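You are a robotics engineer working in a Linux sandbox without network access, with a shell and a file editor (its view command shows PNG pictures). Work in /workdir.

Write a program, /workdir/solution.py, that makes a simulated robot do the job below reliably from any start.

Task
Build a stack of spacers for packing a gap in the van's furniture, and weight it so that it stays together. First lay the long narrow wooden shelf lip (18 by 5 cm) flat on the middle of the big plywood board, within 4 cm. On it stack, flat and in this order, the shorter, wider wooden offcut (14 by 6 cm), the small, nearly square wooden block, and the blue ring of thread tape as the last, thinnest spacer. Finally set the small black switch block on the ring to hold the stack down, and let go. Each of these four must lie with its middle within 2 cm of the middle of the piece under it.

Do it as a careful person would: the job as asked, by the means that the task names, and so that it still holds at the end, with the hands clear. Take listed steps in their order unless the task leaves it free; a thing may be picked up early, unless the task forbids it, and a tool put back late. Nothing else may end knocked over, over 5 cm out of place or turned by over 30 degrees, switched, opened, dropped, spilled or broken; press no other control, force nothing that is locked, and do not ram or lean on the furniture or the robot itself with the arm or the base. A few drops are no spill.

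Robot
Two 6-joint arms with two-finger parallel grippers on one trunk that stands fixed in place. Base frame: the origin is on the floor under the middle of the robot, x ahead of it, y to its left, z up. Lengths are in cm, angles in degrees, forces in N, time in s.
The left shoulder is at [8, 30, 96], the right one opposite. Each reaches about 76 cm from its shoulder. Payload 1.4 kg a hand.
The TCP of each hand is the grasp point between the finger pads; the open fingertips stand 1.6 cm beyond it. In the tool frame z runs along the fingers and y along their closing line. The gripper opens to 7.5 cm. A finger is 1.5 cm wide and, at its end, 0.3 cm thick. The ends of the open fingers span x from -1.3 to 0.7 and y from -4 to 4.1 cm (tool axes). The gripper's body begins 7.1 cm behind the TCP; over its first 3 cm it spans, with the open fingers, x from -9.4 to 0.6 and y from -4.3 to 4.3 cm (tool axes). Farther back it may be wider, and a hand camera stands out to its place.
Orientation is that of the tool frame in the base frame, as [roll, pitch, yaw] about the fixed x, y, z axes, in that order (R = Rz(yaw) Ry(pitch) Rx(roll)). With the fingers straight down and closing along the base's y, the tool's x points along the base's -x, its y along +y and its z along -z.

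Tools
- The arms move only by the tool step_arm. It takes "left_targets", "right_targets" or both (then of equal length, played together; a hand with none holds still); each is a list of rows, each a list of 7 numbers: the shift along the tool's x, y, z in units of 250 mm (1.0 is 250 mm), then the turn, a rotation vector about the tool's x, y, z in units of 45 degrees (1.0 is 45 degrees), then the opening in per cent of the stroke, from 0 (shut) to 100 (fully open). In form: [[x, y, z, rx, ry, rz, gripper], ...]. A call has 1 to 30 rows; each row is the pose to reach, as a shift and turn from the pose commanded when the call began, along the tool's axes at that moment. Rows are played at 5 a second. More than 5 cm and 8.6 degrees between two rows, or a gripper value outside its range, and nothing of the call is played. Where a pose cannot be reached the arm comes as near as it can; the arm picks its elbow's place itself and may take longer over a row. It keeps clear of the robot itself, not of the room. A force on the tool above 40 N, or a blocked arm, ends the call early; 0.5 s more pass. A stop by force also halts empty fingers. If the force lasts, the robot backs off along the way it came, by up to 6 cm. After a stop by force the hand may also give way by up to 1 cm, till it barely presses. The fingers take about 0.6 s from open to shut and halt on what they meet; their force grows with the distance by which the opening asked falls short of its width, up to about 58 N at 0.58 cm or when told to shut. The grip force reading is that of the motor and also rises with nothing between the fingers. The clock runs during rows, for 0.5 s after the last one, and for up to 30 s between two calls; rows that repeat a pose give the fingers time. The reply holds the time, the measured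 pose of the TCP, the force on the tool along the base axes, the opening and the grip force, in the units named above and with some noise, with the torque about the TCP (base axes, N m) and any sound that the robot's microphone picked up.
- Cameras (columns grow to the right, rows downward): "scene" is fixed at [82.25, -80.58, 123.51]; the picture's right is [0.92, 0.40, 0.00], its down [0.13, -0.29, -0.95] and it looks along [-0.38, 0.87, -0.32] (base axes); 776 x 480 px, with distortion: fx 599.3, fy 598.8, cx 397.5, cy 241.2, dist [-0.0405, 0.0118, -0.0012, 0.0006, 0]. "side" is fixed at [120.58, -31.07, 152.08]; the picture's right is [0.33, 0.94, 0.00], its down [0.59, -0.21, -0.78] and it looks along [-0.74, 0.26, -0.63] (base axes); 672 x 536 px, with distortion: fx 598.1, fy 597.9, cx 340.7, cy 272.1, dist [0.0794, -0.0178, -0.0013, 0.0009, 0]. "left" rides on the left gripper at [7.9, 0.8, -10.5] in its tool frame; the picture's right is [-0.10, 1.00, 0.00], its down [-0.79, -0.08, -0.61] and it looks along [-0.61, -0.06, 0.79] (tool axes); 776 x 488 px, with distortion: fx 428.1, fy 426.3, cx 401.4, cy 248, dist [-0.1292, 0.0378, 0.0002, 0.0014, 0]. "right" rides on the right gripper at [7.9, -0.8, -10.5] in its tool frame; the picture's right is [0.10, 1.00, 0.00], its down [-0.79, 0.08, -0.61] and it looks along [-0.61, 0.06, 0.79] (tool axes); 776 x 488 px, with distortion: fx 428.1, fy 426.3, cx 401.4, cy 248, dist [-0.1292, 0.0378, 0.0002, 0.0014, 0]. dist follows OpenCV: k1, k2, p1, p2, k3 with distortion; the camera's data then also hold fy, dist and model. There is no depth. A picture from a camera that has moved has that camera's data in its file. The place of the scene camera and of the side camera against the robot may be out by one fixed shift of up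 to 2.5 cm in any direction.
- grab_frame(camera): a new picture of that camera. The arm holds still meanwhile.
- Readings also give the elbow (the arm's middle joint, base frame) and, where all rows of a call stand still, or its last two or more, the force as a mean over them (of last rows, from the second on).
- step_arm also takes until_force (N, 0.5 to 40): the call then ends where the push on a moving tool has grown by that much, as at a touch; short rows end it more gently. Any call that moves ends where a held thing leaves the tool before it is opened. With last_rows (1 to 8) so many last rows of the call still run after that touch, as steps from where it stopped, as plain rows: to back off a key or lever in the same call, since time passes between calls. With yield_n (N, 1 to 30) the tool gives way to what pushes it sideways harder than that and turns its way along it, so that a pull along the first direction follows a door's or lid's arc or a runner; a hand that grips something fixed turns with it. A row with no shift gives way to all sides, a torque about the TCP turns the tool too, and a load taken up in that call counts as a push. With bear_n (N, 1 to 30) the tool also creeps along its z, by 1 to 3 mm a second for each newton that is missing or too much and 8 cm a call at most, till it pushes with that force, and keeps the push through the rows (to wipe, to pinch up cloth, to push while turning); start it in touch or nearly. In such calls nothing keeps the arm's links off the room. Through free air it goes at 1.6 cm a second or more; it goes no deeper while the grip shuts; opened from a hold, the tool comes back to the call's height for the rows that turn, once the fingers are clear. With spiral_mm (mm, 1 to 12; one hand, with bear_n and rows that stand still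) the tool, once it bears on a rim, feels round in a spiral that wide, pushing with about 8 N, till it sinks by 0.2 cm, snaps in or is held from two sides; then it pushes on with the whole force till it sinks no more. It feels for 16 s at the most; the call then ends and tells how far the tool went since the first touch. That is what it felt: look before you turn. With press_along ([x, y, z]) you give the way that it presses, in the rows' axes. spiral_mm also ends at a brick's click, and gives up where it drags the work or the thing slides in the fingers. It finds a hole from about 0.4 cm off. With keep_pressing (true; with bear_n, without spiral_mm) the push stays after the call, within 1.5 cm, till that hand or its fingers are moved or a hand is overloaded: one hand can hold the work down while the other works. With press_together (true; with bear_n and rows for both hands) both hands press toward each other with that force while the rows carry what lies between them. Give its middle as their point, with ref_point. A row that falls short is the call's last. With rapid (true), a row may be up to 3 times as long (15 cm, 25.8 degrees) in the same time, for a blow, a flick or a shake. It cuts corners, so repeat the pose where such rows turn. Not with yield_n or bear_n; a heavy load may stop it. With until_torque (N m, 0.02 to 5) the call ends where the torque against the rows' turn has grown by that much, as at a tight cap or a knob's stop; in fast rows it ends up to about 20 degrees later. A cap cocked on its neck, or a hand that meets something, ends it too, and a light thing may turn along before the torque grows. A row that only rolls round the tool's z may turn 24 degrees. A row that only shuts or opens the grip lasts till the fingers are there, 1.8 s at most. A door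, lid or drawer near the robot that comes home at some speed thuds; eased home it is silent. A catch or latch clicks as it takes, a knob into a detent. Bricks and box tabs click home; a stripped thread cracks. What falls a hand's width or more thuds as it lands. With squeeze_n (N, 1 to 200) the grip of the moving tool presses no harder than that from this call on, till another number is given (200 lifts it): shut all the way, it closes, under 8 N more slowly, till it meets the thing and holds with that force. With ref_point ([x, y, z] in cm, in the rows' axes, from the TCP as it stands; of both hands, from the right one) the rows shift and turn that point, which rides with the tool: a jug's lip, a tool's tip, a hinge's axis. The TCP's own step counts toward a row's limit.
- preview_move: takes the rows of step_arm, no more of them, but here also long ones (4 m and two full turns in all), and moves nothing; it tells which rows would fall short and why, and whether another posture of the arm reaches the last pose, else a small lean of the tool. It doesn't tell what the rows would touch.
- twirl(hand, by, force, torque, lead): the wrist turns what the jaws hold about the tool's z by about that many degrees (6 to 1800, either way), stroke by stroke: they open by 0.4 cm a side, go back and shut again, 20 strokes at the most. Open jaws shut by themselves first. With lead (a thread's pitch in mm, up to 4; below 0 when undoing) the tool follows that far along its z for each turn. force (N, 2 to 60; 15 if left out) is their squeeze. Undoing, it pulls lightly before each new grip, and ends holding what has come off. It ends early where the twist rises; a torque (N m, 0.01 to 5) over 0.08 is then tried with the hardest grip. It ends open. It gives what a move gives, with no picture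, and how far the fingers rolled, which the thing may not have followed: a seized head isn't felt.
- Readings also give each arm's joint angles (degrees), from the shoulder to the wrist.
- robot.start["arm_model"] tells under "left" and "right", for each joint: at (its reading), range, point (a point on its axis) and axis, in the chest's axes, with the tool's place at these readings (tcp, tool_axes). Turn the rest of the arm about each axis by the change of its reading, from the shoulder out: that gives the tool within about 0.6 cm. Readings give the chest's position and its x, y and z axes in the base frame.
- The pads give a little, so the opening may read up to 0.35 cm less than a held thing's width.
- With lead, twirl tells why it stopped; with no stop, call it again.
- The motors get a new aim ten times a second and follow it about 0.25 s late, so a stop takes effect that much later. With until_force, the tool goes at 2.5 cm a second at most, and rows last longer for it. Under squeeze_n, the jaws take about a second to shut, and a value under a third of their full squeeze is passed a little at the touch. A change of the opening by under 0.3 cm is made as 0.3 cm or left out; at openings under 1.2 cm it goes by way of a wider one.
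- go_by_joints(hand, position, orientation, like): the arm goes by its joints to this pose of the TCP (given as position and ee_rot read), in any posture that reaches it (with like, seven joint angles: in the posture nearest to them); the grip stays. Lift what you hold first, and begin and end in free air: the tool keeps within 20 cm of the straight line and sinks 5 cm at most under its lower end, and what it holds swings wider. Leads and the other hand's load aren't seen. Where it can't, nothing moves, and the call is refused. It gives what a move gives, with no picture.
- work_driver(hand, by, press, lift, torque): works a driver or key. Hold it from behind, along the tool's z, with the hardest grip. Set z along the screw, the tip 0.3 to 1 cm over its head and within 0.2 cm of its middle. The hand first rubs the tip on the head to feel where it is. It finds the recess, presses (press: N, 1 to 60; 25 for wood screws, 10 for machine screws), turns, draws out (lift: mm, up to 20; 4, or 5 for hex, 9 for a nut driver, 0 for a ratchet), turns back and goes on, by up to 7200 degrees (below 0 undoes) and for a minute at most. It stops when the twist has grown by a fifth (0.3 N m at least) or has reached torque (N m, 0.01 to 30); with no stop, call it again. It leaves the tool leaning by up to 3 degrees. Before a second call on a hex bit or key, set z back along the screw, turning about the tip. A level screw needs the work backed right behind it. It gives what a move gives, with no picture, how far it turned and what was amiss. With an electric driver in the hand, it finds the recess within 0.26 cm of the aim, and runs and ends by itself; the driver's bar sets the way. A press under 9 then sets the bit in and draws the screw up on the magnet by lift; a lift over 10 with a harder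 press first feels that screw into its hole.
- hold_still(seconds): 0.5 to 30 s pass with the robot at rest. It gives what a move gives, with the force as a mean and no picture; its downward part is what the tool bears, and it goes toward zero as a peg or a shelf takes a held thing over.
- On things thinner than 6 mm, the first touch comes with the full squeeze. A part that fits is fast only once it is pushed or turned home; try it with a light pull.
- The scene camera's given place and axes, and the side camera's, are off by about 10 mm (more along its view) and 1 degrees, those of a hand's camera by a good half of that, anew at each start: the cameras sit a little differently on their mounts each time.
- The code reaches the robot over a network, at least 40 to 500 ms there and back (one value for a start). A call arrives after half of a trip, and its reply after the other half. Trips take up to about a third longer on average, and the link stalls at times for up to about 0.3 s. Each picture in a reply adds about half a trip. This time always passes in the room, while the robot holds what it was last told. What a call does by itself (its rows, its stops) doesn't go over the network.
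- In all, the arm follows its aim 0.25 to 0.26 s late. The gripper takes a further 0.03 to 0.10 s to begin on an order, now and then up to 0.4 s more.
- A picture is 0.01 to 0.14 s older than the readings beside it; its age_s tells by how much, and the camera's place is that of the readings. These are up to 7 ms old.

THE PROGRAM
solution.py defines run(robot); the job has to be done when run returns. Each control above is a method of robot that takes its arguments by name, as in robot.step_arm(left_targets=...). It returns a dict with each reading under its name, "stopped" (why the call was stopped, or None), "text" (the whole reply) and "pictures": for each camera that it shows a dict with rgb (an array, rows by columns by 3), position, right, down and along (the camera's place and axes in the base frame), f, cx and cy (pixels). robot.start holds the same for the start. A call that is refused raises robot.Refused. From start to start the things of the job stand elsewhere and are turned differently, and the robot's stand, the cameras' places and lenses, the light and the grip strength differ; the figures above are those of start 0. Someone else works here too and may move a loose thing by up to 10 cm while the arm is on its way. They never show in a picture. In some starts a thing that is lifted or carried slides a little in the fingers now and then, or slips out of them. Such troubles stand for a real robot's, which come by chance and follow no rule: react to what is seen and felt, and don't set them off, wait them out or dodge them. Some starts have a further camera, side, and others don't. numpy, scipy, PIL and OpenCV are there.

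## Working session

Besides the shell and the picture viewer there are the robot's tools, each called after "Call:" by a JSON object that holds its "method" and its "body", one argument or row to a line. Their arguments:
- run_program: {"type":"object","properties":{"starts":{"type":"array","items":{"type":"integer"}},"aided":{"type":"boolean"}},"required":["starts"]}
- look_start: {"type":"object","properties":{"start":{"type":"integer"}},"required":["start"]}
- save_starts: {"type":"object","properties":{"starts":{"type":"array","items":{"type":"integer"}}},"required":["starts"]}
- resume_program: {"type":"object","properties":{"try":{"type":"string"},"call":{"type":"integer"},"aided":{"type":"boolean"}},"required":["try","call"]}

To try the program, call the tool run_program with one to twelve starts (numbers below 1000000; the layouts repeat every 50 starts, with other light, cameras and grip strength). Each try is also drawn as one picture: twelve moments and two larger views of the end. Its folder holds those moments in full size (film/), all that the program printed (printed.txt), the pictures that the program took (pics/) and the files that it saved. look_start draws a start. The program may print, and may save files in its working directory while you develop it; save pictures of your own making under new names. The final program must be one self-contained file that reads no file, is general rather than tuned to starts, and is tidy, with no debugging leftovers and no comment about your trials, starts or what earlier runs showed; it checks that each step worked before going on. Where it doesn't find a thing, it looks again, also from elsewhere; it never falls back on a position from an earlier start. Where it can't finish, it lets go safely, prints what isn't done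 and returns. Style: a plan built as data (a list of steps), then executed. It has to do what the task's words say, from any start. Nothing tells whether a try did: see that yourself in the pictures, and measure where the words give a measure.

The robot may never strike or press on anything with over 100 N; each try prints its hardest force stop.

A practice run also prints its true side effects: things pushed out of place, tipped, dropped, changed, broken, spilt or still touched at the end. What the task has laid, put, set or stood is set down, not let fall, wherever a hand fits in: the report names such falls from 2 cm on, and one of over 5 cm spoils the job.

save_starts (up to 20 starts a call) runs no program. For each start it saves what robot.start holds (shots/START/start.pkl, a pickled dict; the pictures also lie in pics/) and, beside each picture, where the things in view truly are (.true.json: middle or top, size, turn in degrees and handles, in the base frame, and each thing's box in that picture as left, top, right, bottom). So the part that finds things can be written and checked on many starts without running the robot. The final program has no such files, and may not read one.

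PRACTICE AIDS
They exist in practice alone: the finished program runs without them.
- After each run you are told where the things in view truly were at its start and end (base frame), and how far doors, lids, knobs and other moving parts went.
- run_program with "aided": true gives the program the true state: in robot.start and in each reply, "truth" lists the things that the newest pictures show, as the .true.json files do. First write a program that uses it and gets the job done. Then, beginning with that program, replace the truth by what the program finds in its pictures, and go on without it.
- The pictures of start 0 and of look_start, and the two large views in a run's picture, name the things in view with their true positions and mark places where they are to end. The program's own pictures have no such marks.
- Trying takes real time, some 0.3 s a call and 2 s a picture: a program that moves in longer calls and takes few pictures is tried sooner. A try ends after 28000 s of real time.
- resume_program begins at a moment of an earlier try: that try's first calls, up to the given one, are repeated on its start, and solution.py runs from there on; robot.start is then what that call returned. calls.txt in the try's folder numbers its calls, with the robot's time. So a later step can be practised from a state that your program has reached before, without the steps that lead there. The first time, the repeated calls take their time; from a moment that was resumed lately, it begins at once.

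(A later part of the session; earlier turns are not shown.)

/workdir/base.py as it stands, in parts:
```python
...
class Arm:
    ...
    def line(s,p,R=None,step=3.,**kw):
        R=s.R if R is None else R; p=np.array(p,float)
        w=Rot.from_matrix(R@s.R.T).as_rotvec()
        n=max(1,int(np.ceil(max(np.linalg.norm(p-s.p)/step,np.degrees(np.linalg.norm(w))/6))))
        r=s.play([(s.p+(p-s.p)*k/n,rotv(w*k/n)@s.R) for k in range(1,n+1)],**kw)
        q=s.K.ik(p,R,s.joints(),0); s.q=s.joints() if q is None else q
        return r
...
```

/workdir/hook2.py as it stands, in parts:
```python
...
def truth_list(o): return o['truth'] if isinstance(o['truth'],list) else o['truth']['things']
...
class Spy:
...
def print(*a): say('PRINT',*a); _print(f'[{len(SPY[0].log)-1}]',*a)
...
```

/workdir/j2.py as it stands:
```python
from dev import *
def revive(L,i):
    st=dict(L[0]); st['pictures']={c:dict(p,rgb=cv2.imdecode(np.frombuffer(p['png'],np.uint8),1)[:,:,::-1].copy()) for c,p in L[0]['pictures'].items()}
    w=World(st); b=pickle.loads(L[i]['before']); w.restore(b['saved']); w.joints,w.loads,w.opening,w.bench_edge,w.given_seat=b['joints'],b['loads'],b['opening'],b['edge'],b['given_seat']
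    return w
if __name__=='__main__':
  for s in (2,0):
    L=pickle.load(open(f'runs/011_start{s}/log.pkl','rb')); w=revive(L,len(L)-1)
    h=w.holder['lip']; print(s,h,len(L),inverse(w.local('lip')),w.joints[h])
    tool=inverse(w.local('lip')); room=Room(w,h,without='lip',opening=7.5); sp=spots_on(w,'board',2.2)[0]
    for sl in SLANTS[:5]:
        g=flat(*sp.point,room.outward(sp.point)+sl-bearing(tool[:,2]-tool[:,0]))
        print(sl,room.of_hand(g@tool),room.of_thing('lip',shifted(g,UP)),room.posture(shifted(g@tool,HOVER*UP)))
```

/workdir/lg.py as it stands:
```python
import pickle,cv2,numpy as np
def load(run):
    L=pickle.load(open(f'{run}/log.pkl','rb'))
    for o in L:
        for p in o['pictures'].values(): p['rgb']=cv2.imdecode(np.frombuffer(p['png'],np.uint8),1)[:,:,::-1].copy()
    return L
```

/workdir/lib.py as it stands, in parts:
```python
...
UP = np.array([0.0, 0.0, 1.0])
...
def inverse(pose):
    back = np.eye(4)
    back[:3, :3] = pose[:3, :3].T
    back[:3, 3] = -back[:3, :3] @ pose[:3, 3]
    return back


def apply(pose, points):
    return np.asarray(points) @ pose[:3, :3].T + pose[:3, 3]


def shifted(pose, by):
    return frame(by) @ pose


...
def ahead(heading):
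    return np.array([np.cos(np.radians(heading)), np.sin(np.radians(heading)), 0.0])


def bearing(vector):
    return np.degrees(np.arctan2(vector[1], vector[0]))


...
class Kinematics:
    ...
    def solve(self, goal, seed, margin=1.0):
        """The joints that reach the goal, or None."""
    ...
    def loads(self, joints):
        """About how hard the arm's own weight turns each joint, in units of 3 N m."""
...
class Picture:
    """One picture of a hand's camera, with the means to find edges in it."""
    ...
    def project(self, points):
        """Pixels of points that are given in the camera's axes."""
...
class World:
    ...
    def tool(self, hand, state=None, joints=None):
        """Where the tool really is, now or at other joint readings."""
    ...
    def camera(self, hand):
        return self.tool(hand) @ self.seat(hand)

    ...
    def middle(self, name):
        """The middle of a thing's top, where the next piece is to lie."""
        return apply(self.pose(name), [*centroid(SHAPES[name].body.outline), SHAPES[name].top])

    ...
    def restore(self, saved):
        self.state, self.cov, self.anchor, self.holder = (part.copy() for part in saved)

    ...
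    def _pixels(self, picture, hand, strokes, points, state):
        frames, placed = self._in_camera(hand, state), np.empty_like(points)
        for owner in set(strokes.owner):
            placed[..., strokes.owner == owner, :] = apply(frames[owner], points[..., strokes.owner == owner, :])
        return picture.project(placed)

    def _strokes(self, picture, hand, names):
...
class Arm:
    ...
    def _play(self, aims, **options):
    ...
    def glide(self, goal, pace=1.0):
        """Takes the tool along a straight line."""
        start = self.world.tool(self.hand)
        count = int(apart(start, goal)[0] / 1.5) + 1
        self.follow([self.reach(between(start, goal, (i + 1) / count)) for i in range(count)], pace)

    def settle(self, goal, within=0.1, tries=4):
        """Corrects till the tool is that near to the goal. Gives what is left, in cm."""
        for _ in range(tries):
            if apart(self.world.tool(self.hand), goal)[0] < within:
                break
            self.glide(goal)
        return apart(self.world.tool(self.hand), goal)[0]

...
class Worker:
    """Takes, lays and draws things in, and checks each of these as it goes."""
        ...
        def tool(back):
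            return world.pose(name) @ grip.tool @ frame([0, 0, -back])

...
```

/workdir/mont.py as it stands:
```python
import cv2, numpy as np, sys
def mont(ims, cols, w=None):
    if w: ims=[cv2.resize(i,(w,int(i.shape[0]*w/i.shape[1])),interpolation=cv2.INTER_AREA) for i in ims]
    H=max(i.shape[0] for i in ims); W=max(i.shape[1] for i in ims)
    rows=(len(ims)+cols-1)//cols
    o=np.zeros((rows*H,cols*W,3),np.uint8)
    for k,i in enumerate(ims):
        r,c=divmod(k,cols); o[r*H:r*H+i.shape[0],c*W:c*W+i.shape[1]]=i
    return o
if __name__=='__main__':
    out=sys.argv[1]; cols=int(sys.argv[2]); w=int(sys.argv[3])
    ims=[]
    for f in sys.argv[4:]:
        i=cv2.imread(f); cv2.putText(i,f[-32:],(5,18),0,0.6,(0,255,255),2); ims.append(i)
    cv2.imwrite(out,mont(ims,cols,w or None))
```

View /workdir/v/a.png

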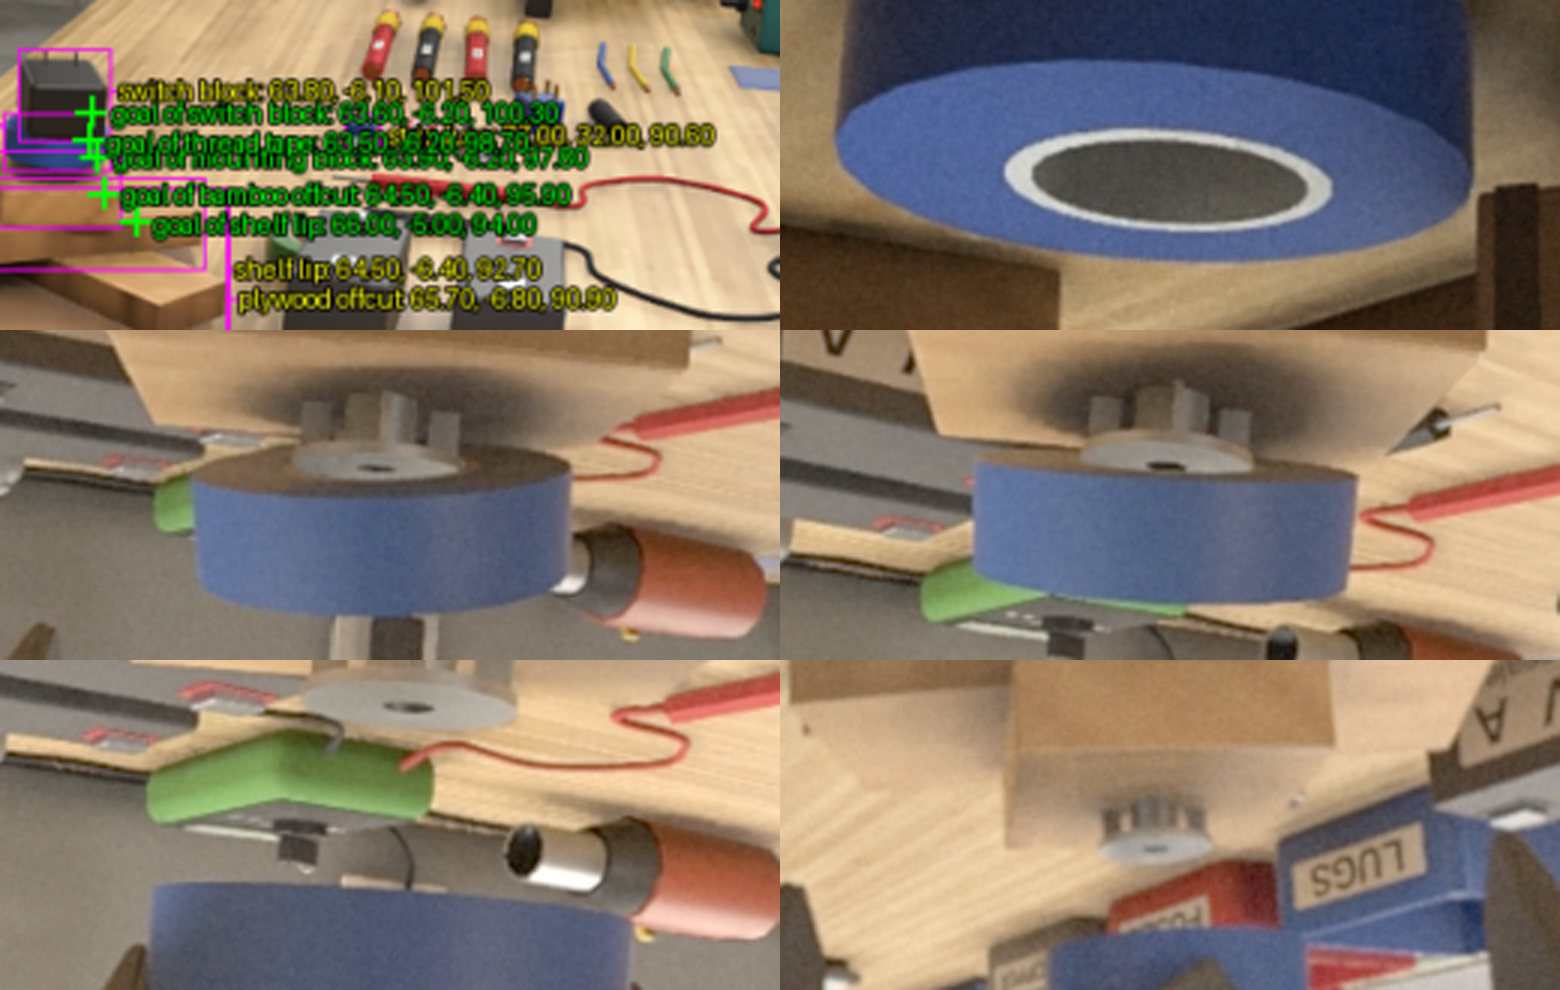

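```bash
cd /workdir && cat > resume.py <<'E'

def resumed(robot,run_dir,call):
    L=pickle.load(open(f'/workdir/runs/{run_dir}/log.pkl','rb'))
    st=dict(L[0]); st['pictures']={c:dict(p,rgb=cv2.imdecode(np.frombuffer(p['png'],np.uint8),1)[:,:,::-1].copy()) for c,p in L[0]['pictures'].items()}
    spy=Spy(robot); SPY[:]=[spy]; spy.start=st; spy.log[0]=L[0]
    k=Worker(spy); w=k.world; b=pickle.loads(L[call+1]['before'])
    w.restore(b['saved']); w.joints,w.loads,w.opening,w.bench_edge,w.given_seat=b['joints'],b['loads'],b['opening'],b['edge'],b['given_seat']
    k.eyes.seated,k.eyes.doubted,k.width=b['seated'],b['doubted'],b['width']
    for h,x in b['arms'].items():
        for a,v in x.items(): setattr(k.arms[h],a,v)
    return spy,k,w
def dump(spy):
    pickle.dump(spy.log,open('log.pkl','wb')); open('notes.txt','w').write('\n'.join(NOTES)+'\n')
def tell(spy,cam,tag,names=('thread tape',)):
    r=spy.grab_frame(camera=cam)
    _print(tag,[(t['centre'],t.get('foot_top_z'),t.get('tilt')) for t in truth_list(r) if t['name'] in names])
E
cat > exp8.py <<'E'
def run(robot):
    spy,k,w=resumed(robot,'012_start7',232); a=k.arms['right']; t0=w.tool('right'); hd=ahead(bearing(t0[:,2]))
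    try:
        for d in (0.4,0.8,1.2,1.6,2.0,2.5,3.0):
            a._play([a.kinematics.solve(shifted(a.command,-(0.4 if d<2.1 else .5)*UP),a.aim)]*3); tell(spy,'left',f"press {d} F {spy.log[-1]['right_ft_force']}")
        a.glide(shifted(t0,1.5*UP)); tell(spy,'left','up')
        for off in (3.9,3.6,3.3,3.0,2.6):
            a.settle(shifted(t0,.8*UP-off*hd),within=.15); a.glide(shifted(t0,-.6*UP-off*hd),.25); tell(spy,'left',f'off {off}')
            a.glide(shifted(t0,.8*UP-off*hd))
    finally: dump(spy)
E
cat lib.py hook2.py resume.py exp8.py > solution.py; python3 - <<'E'
import cv2,numpy as np,pickle
L=pickle.load(open('/workdir/runs/012_start7/log.pkl','rb'))
print([t for t in (L[9]['truth'] if isinstance(L[9]['truth'],list) else L[9]['truth']['things']) if t['name'] in('thread tape','first pronged nut','mounting block','switch block')])
E
```

```text
[{'name': 'mounting block', 'centre': [53.0, -12.0, 90.9], 'size': [7.0, 6.0, 1.9], 'yaw': 90.0, 'tilt': 0, 'foot_top_z': [90.0, 91.9]}, {'name': 'thread tape', 'centre': [53.0, 0.0, 90.8], 'size': [5.4, 5.4, 1.5], 'yaw': 90.0, 'tilt': 0, 'foot_top_z': [90.0, 91.5]}, {'name': 'switch block', 'centre': [53.0, 12.0, 91.5], 'size': [5.5, 4.0, 3.0], 'yaw': 90.0, 'tilt': 0, 'foot_top_z': [90.0, 93.0]}, {'name': 'first pronged nut', 'centre': [53.0, -12.0, 92.5], 'moves': 'slides', 'axis': [0.0, 0.0, -1.0], 'now': 0.0, 'shut_open': [0.0, 0.8]}]
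```

Call:
{"method": "resume_program", "body": {
  "try": "012_start7",
  "call": 232,
  "aided": true
}}

```text
start 7: the program ran to its end; ended at 436 s after 44 calls; force stops 0; side effects: none; picture: runs/013_start7/film.png
truly, at the start (base frame, cm): shelf lip middle [64.3, 31.8, 90.9], turned 76.0 degrees; plywood offcut middle [65.7, -1.8, 90.9], turned 42.0 degrees; bamboo offcut middle [62.7, -28.6, 90.9], turned 180.0 degrees; mounting block middle [53.0, -12.0, 90.9], turned 90.0 degrees; thread tape middle [53.0, 0.0, 90.8], turned 90.0 degrees; switch block middle [53.0, 12.0, 91.5], turned 90.0 degrees; first pronged nut middle [53.0, -12.0, 92.5], slid to 0.0 (shut 0.0, open 0.8); strip fuse middle [77.0, 37.0, 90.6], turned -93.0 degrees; relays drawer middle [68.5, -9.3, 74.8], slid to 0.0 (shut 0.0, open 36.8); wire connector middle [77.0, -12.0, 90.8], turned -60.0 degrees; pliers drawer middle [68.8, -57.8, 76.5], slid to 0.0 (shut 0.0, open 36.8); strip fuse middle [81.0, 37.0, 90.6], turned -93.0 degrees; insulating tape middle [77.0, 9.0, 90.9], turned -90.0 degrees; wire connector middle [80.0, -16.0, 90.8], turned -100.0 degrees; main bench second door middle [51.9, 39.2, 48.4], turned to 0.0 degrees (shut 0.0, open 105.0); test probe middle [81.5, 24.5, 90.5], turned 180.0 degrees
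truly, at the end (base frame, cm): shelf lip middle [64.3, -1.6, 92.7], turned -64.0 degrees; plywood offcut middle [65.7, -1.8, 90.9], turned 42.0 degrees; bamboo offcut middle [63.8, -1.4, 94.6], turned -142.0 degrees; mounting block middle [63.6, -1.1, 96.5], turned 117.0 degrees; thread tape middle [64.0, -0.7, 99.1], turned 87.0 degrees; switch block middle [53.0, 12.0, 91.5], turned 90.0 degrees; first pronged nut middle [63.6, -1.1, 98.1], slid to 0.0 (shut 0.0, open 0.8); test battery middle [79.0, 0.0, 92.7], turned -93.0 degrees; wire connector middle [77.0, -12.0, 90.8], turned -60.0 degrees; insulating tape middle [77.0, 9.0, 90.9], turned -90.0 degrees; wire connector middle [80.0, -16.0, 90.8], turned -100.0 degrees; test battery middle [86.5, 0.0, 92.7], turned -91.0 degrees; test probe middle [81.5, 17.5, 90.5], turned -180.0 degrees; cable lug middle [88.6, -16.6, 91.1], turned -86.0 degrees; test probe middle [81.5, 24.5, 90.5], turned 180.0 degrees; cable lug middle [92.4, -16.6, 91.1], turned -91.0 degrees
truly, parts that move: first pronged nut slides from 0 (shut) to 8 (open) mm: 0 at the start, 0 to 0 on the way, 0 at the end; relays drawer slides from 0 (shut) to 368 (open) mm: 0 at the start, 0 to 0 on the way, 0 at the end; pliers drawer slides from 0 (shut) to 368 (open) mm: 0 at the start, 0 to 0 on the way, 0 at the end; main bench second door turns from 0 (shut) to 105 (open) degrees: 0 at the start, 0 to 0 on the way, 0 at the end
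press 0.4 F [0.3, 0.5, 2.7] [([64.0, -0.7, 99.1], [97.1, 101.0], 19)]
press 0.8 F [2.5, 1.4, 1.9] [([64.0, -0.7, 99.1], [97.1, 101.0], 19)]
press 1.2 F [0.9, 0.9, 0.7] [([64.0, -0.7, 99.1], [97.1, 101.0], 19)]
press 1.6 F [1.6, 1.1, 1.8] [([64.0, -0.7, 99.1], [97.1, 101.0], 19)]
press 2.0 F [2.0, 1.9, 2.3] [([64.0, -0.7, 99.1], [97.1, 101.0], 19)]
press 2.5 F [4.7, 1.7, 3.4] [([64.0, -0.7, 99.1], [97.1, 101.0], 19)]
press 3.0 F [3.7, 2.7, 3.5] [([64.0, -0.7, 99.1], [97.1, 101.0], 19)]
up [([64.0, -0.7, 99.1], [97.1, 101.0], 19)]
off 3.9 [([64.0, -0.7, 99.1], [97.1, 101.0], 19)]
off 3.6 [([64.0, -0.7, 99.1], [97.1, 101.0], 19)]
off 3.3 [([64.0, -0.7, 99.1], [97.1, 101.0], 19)]
off 3.0 [([64.0, -0.7, 99.1], [97.1, 101.0], 19)]
off 2.6 [([64.0, -0.7, 99.1], [97.1, 101.0], 19)]
```

```bash
cd /workdir; head -12 runs/012_start7/calls.txt | cut -c1-150; grep -n " 39[3-9]\.\| 40[01]\." runs/012_start7/calls.txt | cut -c1-150; wc -l runs/012_start7/calls.txt
```

```text
1 2.5 s step_arm
2 3.8 s step_arm
3 3.9 s grab_frame
4 6.2 s step_arm
5 7.8 s step_arm
6 7.9 s grab_frame
7 14.8 s step_arm
8 15.7 s step_arm
9 15.8 s grab_frame
10 27.5 s step_arm
11 28.4 s step_arm
12 35.2 s step_arm
229:229 393.5 s step_arm
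230:230 394.7 s step_arm
231:231 394.7 s grab_frame
232:232 395.3 s grab_frame
233:233 397.1 s step_arm
234:234 398.5 s step_arm
235:235 400.5 s step_arm
236:236 400.5 s grab_frame
237:237 401.2 s grab_frame
351 runs/012_start7/calls.txt
```

```bash
cd /workdir && head -5 runs/013_start7/calls.txt; sed -n 228,240p runs/013_start7/calls.txt; cat > j4.py <<'E'
from dev import *
L=pickle.load(open('runs/013_start7/log.pkl','rb'))
for i in (1,2,3):
    e=L[i]; print(i,e['call'],e.get('time'),e.get('right_opening'),e.get('right_grip_force'),e['args'],e.get('right_position'))
L=pickle.load(open('runs/012_start7/log.pkl','rb'))
for i in (230,233,234,235):
    e=L[i]; print(i,e['call'],e.get('time'),e.get('right_opening'),e.get('right_grip_force'),e['args']['right_targets'][-1],e.get('right_position'))
E
python3 j4.py | cut -c1-420
```

```text
1 2.5 s step_arm
2 3.8 s step_arm
3 3.9 s grab_frame
4 6.2 s step_arm
5 7.8 s step_arm
228 392.6 s step_arm
229 393.5 s step_arm
230 394.7 s step_arm
231 394.7 s grab_frame
232 395.3 s grab_frame
233 396.8 s step_arm
234 396.8 s grab_frame
235 398.1 s step_arm
236 398.1 s grab_frame
237 399.3 s step_arm
238 399.4 s grab_frame
239 400.6 s step_arm
240 400.6 s grab_frame
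1 step_arm 396.8 5.89 0.0 {'right_targets': [[0.01342241767080793, -4.028797506947512e-05, 0.008680967980546654, -5.6764148417202655e-06, 0.00011681702168470132, 1.1117245679487008e-06, 78.79999999999998], [0.01342241767080793, -4.028797506947512e-05, 0.008680967980546654, -5.6764148417202655e-06, 0.00011681702168470132, 1.1117245679487008e-06, 78.79999999999998], [0.01342241767080793, -4.028797506947512e-05, 0.00868
2 grab_frame None None None {'camera': 'left'} None
3 step_arm 398.1 5.89 0.0 {'right_targets': [[0.013418700397224939, -4.051300319360962e-05, 0.00868390144901582, -5.359725445107638e-06, 0.00011042604769815606, 1.0442631451358843e-06, 78.79999999999998], [0.013418700397224939, -4.051300319360962e-05, 0.00868390144901582, -5.359725445107638e-06, 0.00011042604769815606, 1.0442631451358843e-06, 78.79999999999998], [0.013418700397224939, -4.051300319360962e-05, 0.008683
230 step_arm 394.7 5.31 11.4 [0.06856727680364827, -0.0004333763682075187, 0.04849954462863096, -0.0014103367478584493, 0.04308111565025419, 0.0023788530077761437, 0.0] [63.33, -1.76, 100.15]
233 step_arm 397.1 5.89 0.1 [0.0, 0.0, 0.0, 0.0, 0.0, 0.0, 78.79999999999998] [63.32, -1.74, 100.05]
234 step_arm 398.5 7.5 0.0 [0.0, 0.0, 0.0, 0.0, 0.0, 0.0, 100.0] [63.34, -1.77, 99.82]
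235 step_arm 400.5 7.5 0.1 [-0.04488279207470953, 0.0067381936453440976, -0.21070735351099273, -0.0033750685790496374, -0.040937301002898774, -0.009600532919597409, 100.0] [60.01, -3.42, 102.18]
```

```bash
cd /workdir && sed -i "s/b=pickle.loads(L\[call+1\]\['before'\])/b=pickle.loads(L[call+(L[call]['call']!='grab_frame' or L[call+1]['call']=='grab_frame')]['before'])/" resume.py && cat lib.py hook2.py resume.py exp8.py > solution.py
```

```text
(no output)
```

Call:
{"method": "resume_program", "body": {
  "try": "012_start7",
  "call": 232,
  "aided": true
}}

```text
start 7: the program ran to its end; ended at 433 s after 42 calls; force stops 0; side effects: ptfe tape is still touched; picture: runs/014_start7/film.png
truly, at the start (base frame, cm): shelf lip middle [64.3, 31.8, 90.9], turned 76.0 degrees; plywood offcut middle [65.7, -1.8, 90.9], turned 42.0 degrees; bamboo offcut middle [62.7, -28.6, 90.9], turned 180.0 degrees; mounting block middle [53.0, -12.0, 90.9], turned 90.0 degrees; thread tape middle [53.0, 0.0, 90.8], turned 90.0 degrees; switch block middle [53.0, 12.0, 91.5], turned 90.0 degrees; first pronged nut middle [53.0, -12.0, 92.5], slid to 0.0 (shut 0.0, open 0.8); strip fuse middle [77.0, 37.0, 90.6], turned -93.0 degrees; relays drawer middle [68.5, -9.3, 74.8], slid to 0.0 (shut 0.0, open 36.8); wire connector middle [77.0, -12.0, 90.8], turned -60.0 degrees; pliers drawer middle [68.8, -57.8, 76.5], slid to 0.0 (shut 0.0, open 36.8); strip fuse middle [81.0, 37.0, 90.6], turned -93.0 degrees; insulating tape middle [77.0, 9.0, 90.9], turned -90.0 degrees; wire connector middle [80.0, -16.0, 90.8], turned -100.0 degrees; main bench second door middle [51.9, 39.2, 48.4], turned to 0.0 degrees (shut 0.0, open 105.0); test probe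 middle [81.5, 24.5, 90.5], turned 180.0 degrees
truly, at the end (base frame, cm): shelf lip middle [64.3, -1.5, 92.7], turned -64.0 degrees; plywood offcut middle [65.8, -1.8, 90.9], turned 42.0 degrees; bamboo offcut middle [63.9, -1.4, 94.6], turned -142.0 degrees; mounting block middle [63.7, -1.0, 96.5], turned 117.0 degrees; thread tape middle [61.4, -2.1, 99.7], turned 83.0 degrees; switch block middle [53.0, 12.0, 91.5], turned 90.0 degrees; first pronged nut middle [63.7, -1.0, 98.1], slid to 0.0 (shut 0.0, open 0.8); test battery middle [79.0, 0.0, 92.7], turned -93.0 degrees; wire connector middle [77.0, -12.0, 90.8], turned -60.0 degrees; insulating tape middle [77.0, 9.0, 90.9], turned -90.0 degrees; wire connector middle [80.0, -16.0, 90.8], turned -100.0 degrees; test battery middle [86.5, 0.0, 92.7], turned -91.0 degrees; test probe middle [81.5, 17.5, 90.5], turned -180.0 degrees; cable lug middle [88.6, -16.6, 91.1], turned -86.0 degrees; test probe middle [81.5, 24.5, 90.5], turned 180.0 degrees; cable lug middle [92.4, -16.6, 91.1], turned -91.0 degrees
truly, parts that move: first pronged nut slides from 0 (shut) to 8 (open) mm: 0 at the start, 0 to 0 on the way, 0 at the end; relays drawer slides from 0 (shut) to 368 (open) mm: 0 at the start, 0 to 0 on the way, 0 at the end; pliers drawer slides from 0 (shut) to 368 (open) mm: 0 at the start, 0 to 0 on the way, 0 at the end; main bench second door turns from 0 (shut) to 105 (open) degrees: 0 at the start, 0 to 0 on the way, 0 at the end
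press 0.4 F [2.9, 1.1, 3.2] [([63.9, -0.9, 99.2], [98.4, 100.0], 1)]
press 0.8 F [-3.5, -1.1, 0.4] [([64.2, -0.7, 99.2], [98.4, 100.0], 1)]
press 1.2 F [3.3, 0.9, 3.7] [([64.2, -0.7, 99.2], [98.4, 100.0], 1)]
press 1.6 F [6.0, 3.4, 4.2] [([64.5, -0.6, 99.2], [98.4, 100.0], 0)]
press 2.0 F [5.0, 2.7, 4.8] [([64.7, -0.5, 99.2], [98.4, 100.0], 0)]
press 2.5 F [4.2, 1.6, 4.8] [([64.7, -0.5, 99.2], [98.4, 100.0], 1)]
press 3.0 F [4.8, 3.0, 4.6] [([65.0, -0.4, 99.2], [98.4, 100.0], 1)]
up [([63.7, -1.0, 100.9], [99.7, 102.0], 6)]
off 3.9 [([60.2, -2.7, 98.8], [97.6, 99.9], 6)]
off 3.6 [([60.8, -2.5, 99.4], [98.4, 100.5], 5)]
off 3.3 [([61.1, -2.3, 99.4], [98.4, 100.3], 4)]
off 3.0 [([61.2, -2.2, 99.4], [98.4, 100.3], 3)]
off 2.6 [([61.7, -2.0, 99.3], [98.4, 100.2], 3)]
```

```bash
cd /workdir && cat > z1.py <<'E'
from j2 import *
def pic_of(L,i):
    h,p=next(iter(L[i]['pictures'].items())); p=dict(p,rgb=cv2.imdecode(np.frombuffer(p['png'],np.uint8),1)[:,:,::-1].copy()); return h,Picture(p)
def zoom(w,pic,h,point,names,half=(110,55),s=4,text=''):
    c=pic.project(apply(inverse(w.camera(h)),point)); x,y=np.rint(c).astype(int)-half; x=max(x,0); y=max(y,0)
    im=(255*(pic.rgb[y:y+2*half[1],x:x+2*half[0],::-1]/255.)**.65).astype(np.uint8); im=cv2.resize(im,None,fx=s,fy=s,interpolation=cv2.INTER_CUBIC)
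    st=w._strokes(pic,h,names)
    if len(st.owner):
        a,b=w._pixels(pic,h,st,np.array([st.a,st.b]),w.state)
        for p,q in zip(a,b):
            f=lambda v: tuple((((v-[x,y])+.5)*s*16-8).astype(int).tolist())
            cv2.line(im,f(p*.7+q*.3),f(p*.3+q*.7),(0,255,0),1,cv2.LINE_AA,4)
    cv2.putText(im,text,(5,20),0,.7,(0,255,255),2); return im
if __name__=='__main__':
    L=pickle.load(open(f'runs/{sys.argv[1]}/log.pkl','rb')); ims=[]
    for i in map(int,sys.argv[2:]):
        w=revive(L,i+1); h,pic=pic_of(L,i); ims.append(zoom(w,pic,h,w.middle('block'),['block','ring'],half=(97,55),text=str(i)))
    cv2.imwrite('v/a.png',mont(ims,2))
E
OMP_NUM_THREADS=1 python3 z1.py 012_start7 208 209 224 225 231 232
```

```text
(no output)
```

View /workdir/v/a.png

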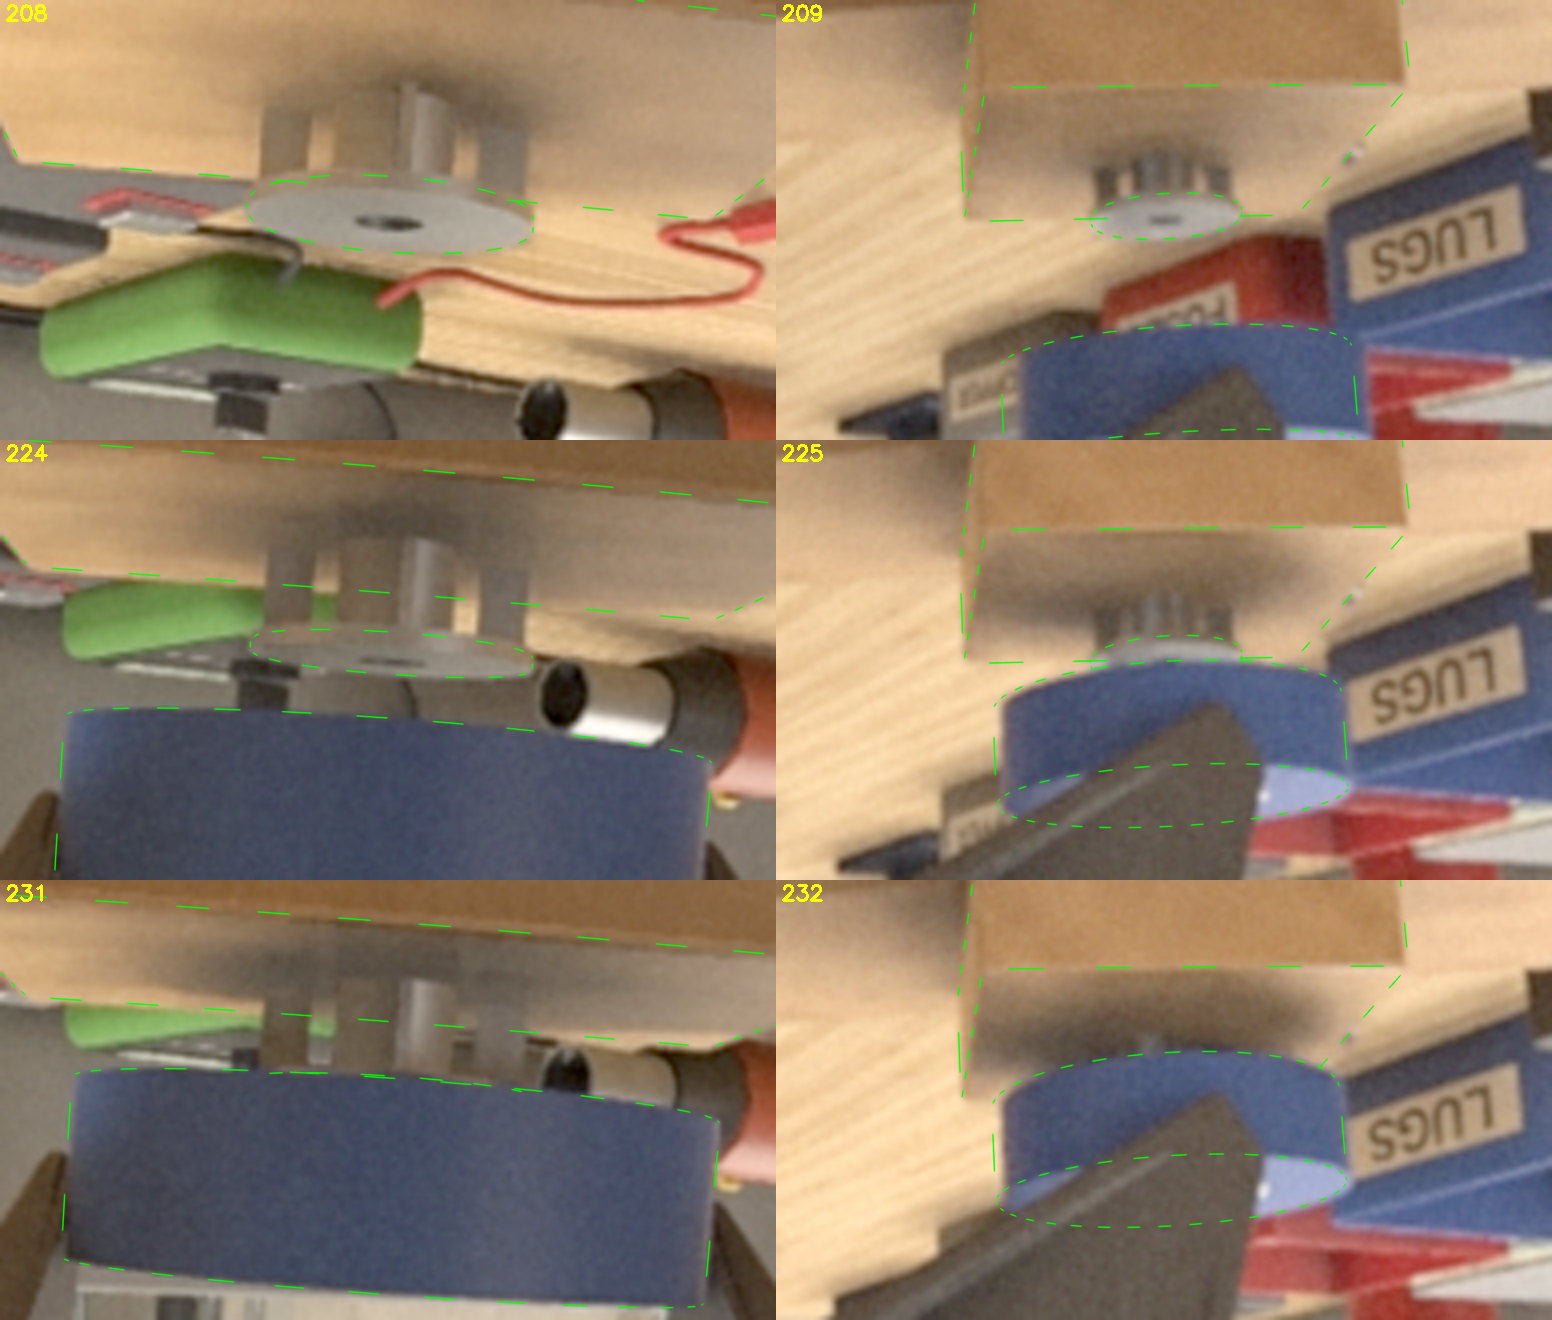

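```bash
cd /workdir && for s in 0 2; do echo == $s; sed -n '/GRIP ring/,$p' runs/012_start$s/notes.txt | grep -B2 -E "RELEASE|GRIP|END ring|PRINT" | grep -E "seen|RELEASE|GRIP|END|PRINT" | cut -c1-130; done; cat > z2.py <<'E'
from z1 import *
ims=[]
for run,idx in (('012_start0',(9,14)),('012_start2',(9,))):
    L=pickle.load(open(f'runs/{run}/log.pkl','rb'))
    for i in idx:
        w=revive(L,i+1); h,pic=pic_of(L,i); ims.append(zoom(w,pic,h,w.middle('ring'),[],half=(48,40),s=5))
    for i,e in enumerate(L):
        if e['call']=='grab_frame' and i>150:
            T={t['name']:t for t in (e['truth'] if isinstance(e['truth'],list) else e['truth']['things'])}
            if 'thread tape' in T and 'mounting block' in T and T['thread tape']['centre'][2]>98:
                s=(tuple(T['thread tape']['centre']),T['thread tape']['tilt'],T['thread tape']['yaw'],tuple(T['mounting block']['centre'][:2]))
                if not pickle.loads(e['before'])['saved'][3].get('ring') and s!=globals().get('last'): print(run,i,s); last=s
cv2.imwrite('v/a.png',mont(ims,3))
E
OMP_NUM_THREADS=1 python3 z2.py
```

```text
== 0
119 190s GRIP ring right at [52.77 -5.1  89.99] yaw 0 hd 28 tilt 55 short 0.7 edge 46.2
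174 261s   seen ring [0.01 0.03 0.16] lean 0.9  true [63.6 -6.2] 98.6 tilt 1
174 261s RELEASE ring right
179 268s GRIP switch right at [52.89  7.06 89.99] yaw 91 hd 1 tilt 58 short 0.8 edge 46.2
230 339s   seen switch [0.08 0.03 0.14] lean 0.6  true [63.8 -6.1] 100.0 tilt 1
230 339s RELEASE switch right
239 357s END offcut [63.8  -6.27 93.68] lean 0.0
239 357s END block [63.41 -6.31 95.59] lean 0.0
239 357s END ring [63.44 -6.29 98.45] lean 1.1
== 2
152 307s GRIP ring left at [42.82  0.24 89.99] yaw -0 hd -39 tilt 49 short 0.6 edge 36.9
200 379s   seen ring [ 0.03 -0.02  0.  ] lean 0.4  true [57.1 -1.5] 98.4 tilt 1
200 379s RELEASE ring left
205 386s GRIP ring right at [56.99 -1.35 98.36] yaw 9 hd 32 tilt 45 short 0.7 edge 36.9
244 442s   seen ring [ 0.02 -0.01  0.08] lean 0.6  true [57.1 -1.4] 98.5 tilt 0
244 442s RELEASE ring right
249 449s GRIP ring right at [56.98 -1.15 98.43] yaw 21 hd 23 tilt 48 short 0.6 edge 36.9
298 512s   seen ring [-0.02  0.01  0.03] lean 0.8  true [57.  -1.3] 98.4 tilt 1
298 512s RELEASE ring right
303 519s GRIP ring right at [56.8  -0.98 98.4 ] yaw 34 hd 18 tilt 59 short 0.6 edge 36.9
340 573s   seen ring [0.02 0.04 0.03] lean 0.4  true [57.1 -1.2] 98.4 tilt 1
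340 573s RELEASE ring right
345 580s GRIP switch left at [42.72 12.27 90.  ] yaw 91 hd 1 tilt 49 short 0.6 edge 36.9
407 670s   seen switch [ 0.01 -0.06  0.09] lean 0.8  true [57.1 -1.2] 100.0 tilt 1
407 670s RELEASE switch left
416 689s END board [55.59 -1.51 89.96] lean 0.1
416 689s END offcut [56.63 -1.21 93.68] lean 0.0
416 689s END ring [56.94 -0.95 98.44] lean 0.0
012_start0 178 ((63.6, -6.2, 99.2), 1, 84.0, (63.5, -6.2))
012_start0 229 ((63.6, -6.2, 99.2), 2, 84.0, (63.5, -6.2))
012_start2 204 ((57.3, -1.7, 99.1), 19, 95.0, (57.0, -1.4))
012_start2 248 ((57.1, -1.5, 99.2), 7, 111.0, (57.0, -1.3))
012_start2 302 ((56.8, -1.3, 99.1), 10, 122.0, (57.0, -1.2))
012_start2 344 ((57.1, -1.2, 99.2), 0, 134.0, (57.0, -1.3))
012_start2 395 ((57.1, -1.2, 99.2), 1, 134.0, (57.0, -1.3))
012_start2 402 ((57.1, -1.2, 99.2), 0, 134.0, (57.0, -1.3))
```

View /workdir/v/a.png

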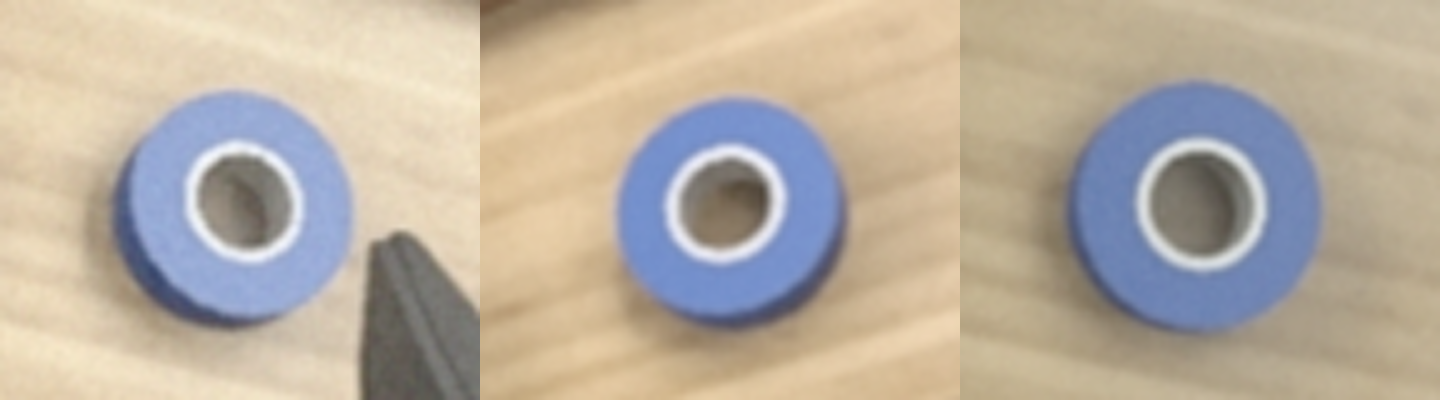

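```bash
cd /workdir; ls; ls src runs; wc -l src/*; cat mk.sh build.sh
```

```text
__pycache__
base.py
build.sh
cal1.py
cal10.py
cal2.py
cal3.py
cal4.py
cal5.py
cal6.py
cal7.pkl
cal7.py
cal8.py
cal9.py
chk1.py
det0.py
det1.py
det2.py
det3.py
det4.py
dev.py
dim1.py
ed.py
exp1.py
exp2.py
exp3.py
exp4.py
exp5.py
exp6.py
exp7.py
exp8.py
fing.pkl
fr1.py
hook.py
hook2.py
j1.py
j2.py
j3.py
j4.py
kin.py
lg.py
lib.py
look1.py
mk.sh
mock.py
mont.py
pics
plan1.py
resume.py
runs
shots
solution.py
src
src_011
start0
v
vis0.py
vis1.py
z1.py
z2.py
runs:
003_start1
004_start27
005_start0
005_start11
005_start16
005_start2
005_start21
005_start27
005_start6
005_start7
006_start22
007_start22
008_start22
008_start7
009_start110
009_start112
009_start115
009_start126
009_start130
009_start135
009_start139
009_start158
010_start0
010_start2
011_start0
011_start2
011_start7
012_start0
012_start2
012_start7
013_start7
014_start7

src:
a_geometry.py
b_shapes.py
c_picture.py
d_world.py
e_finding.py
f_arm.py
g_room.py
h_plan.py
i_work.py
  176 src/a_geometry.py
  140 src/b_shapes.py
  124 src/c_picture.py
  324 src/d_world.py
  105 src/e_finding.py
   99 src/f_arm.py
  102 src/g_room.py
  174 src/h_plan.py
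  426 src/i_work.py
 1670 total
#!/bin/bash
cd /workdir; ./build.sh; cat lib.py hook2.py > solution.py; python3 -m py_compile solution.py
#!/bin/bash
cd /workdir; cat src/[a-y]_*.py > lib.py
```

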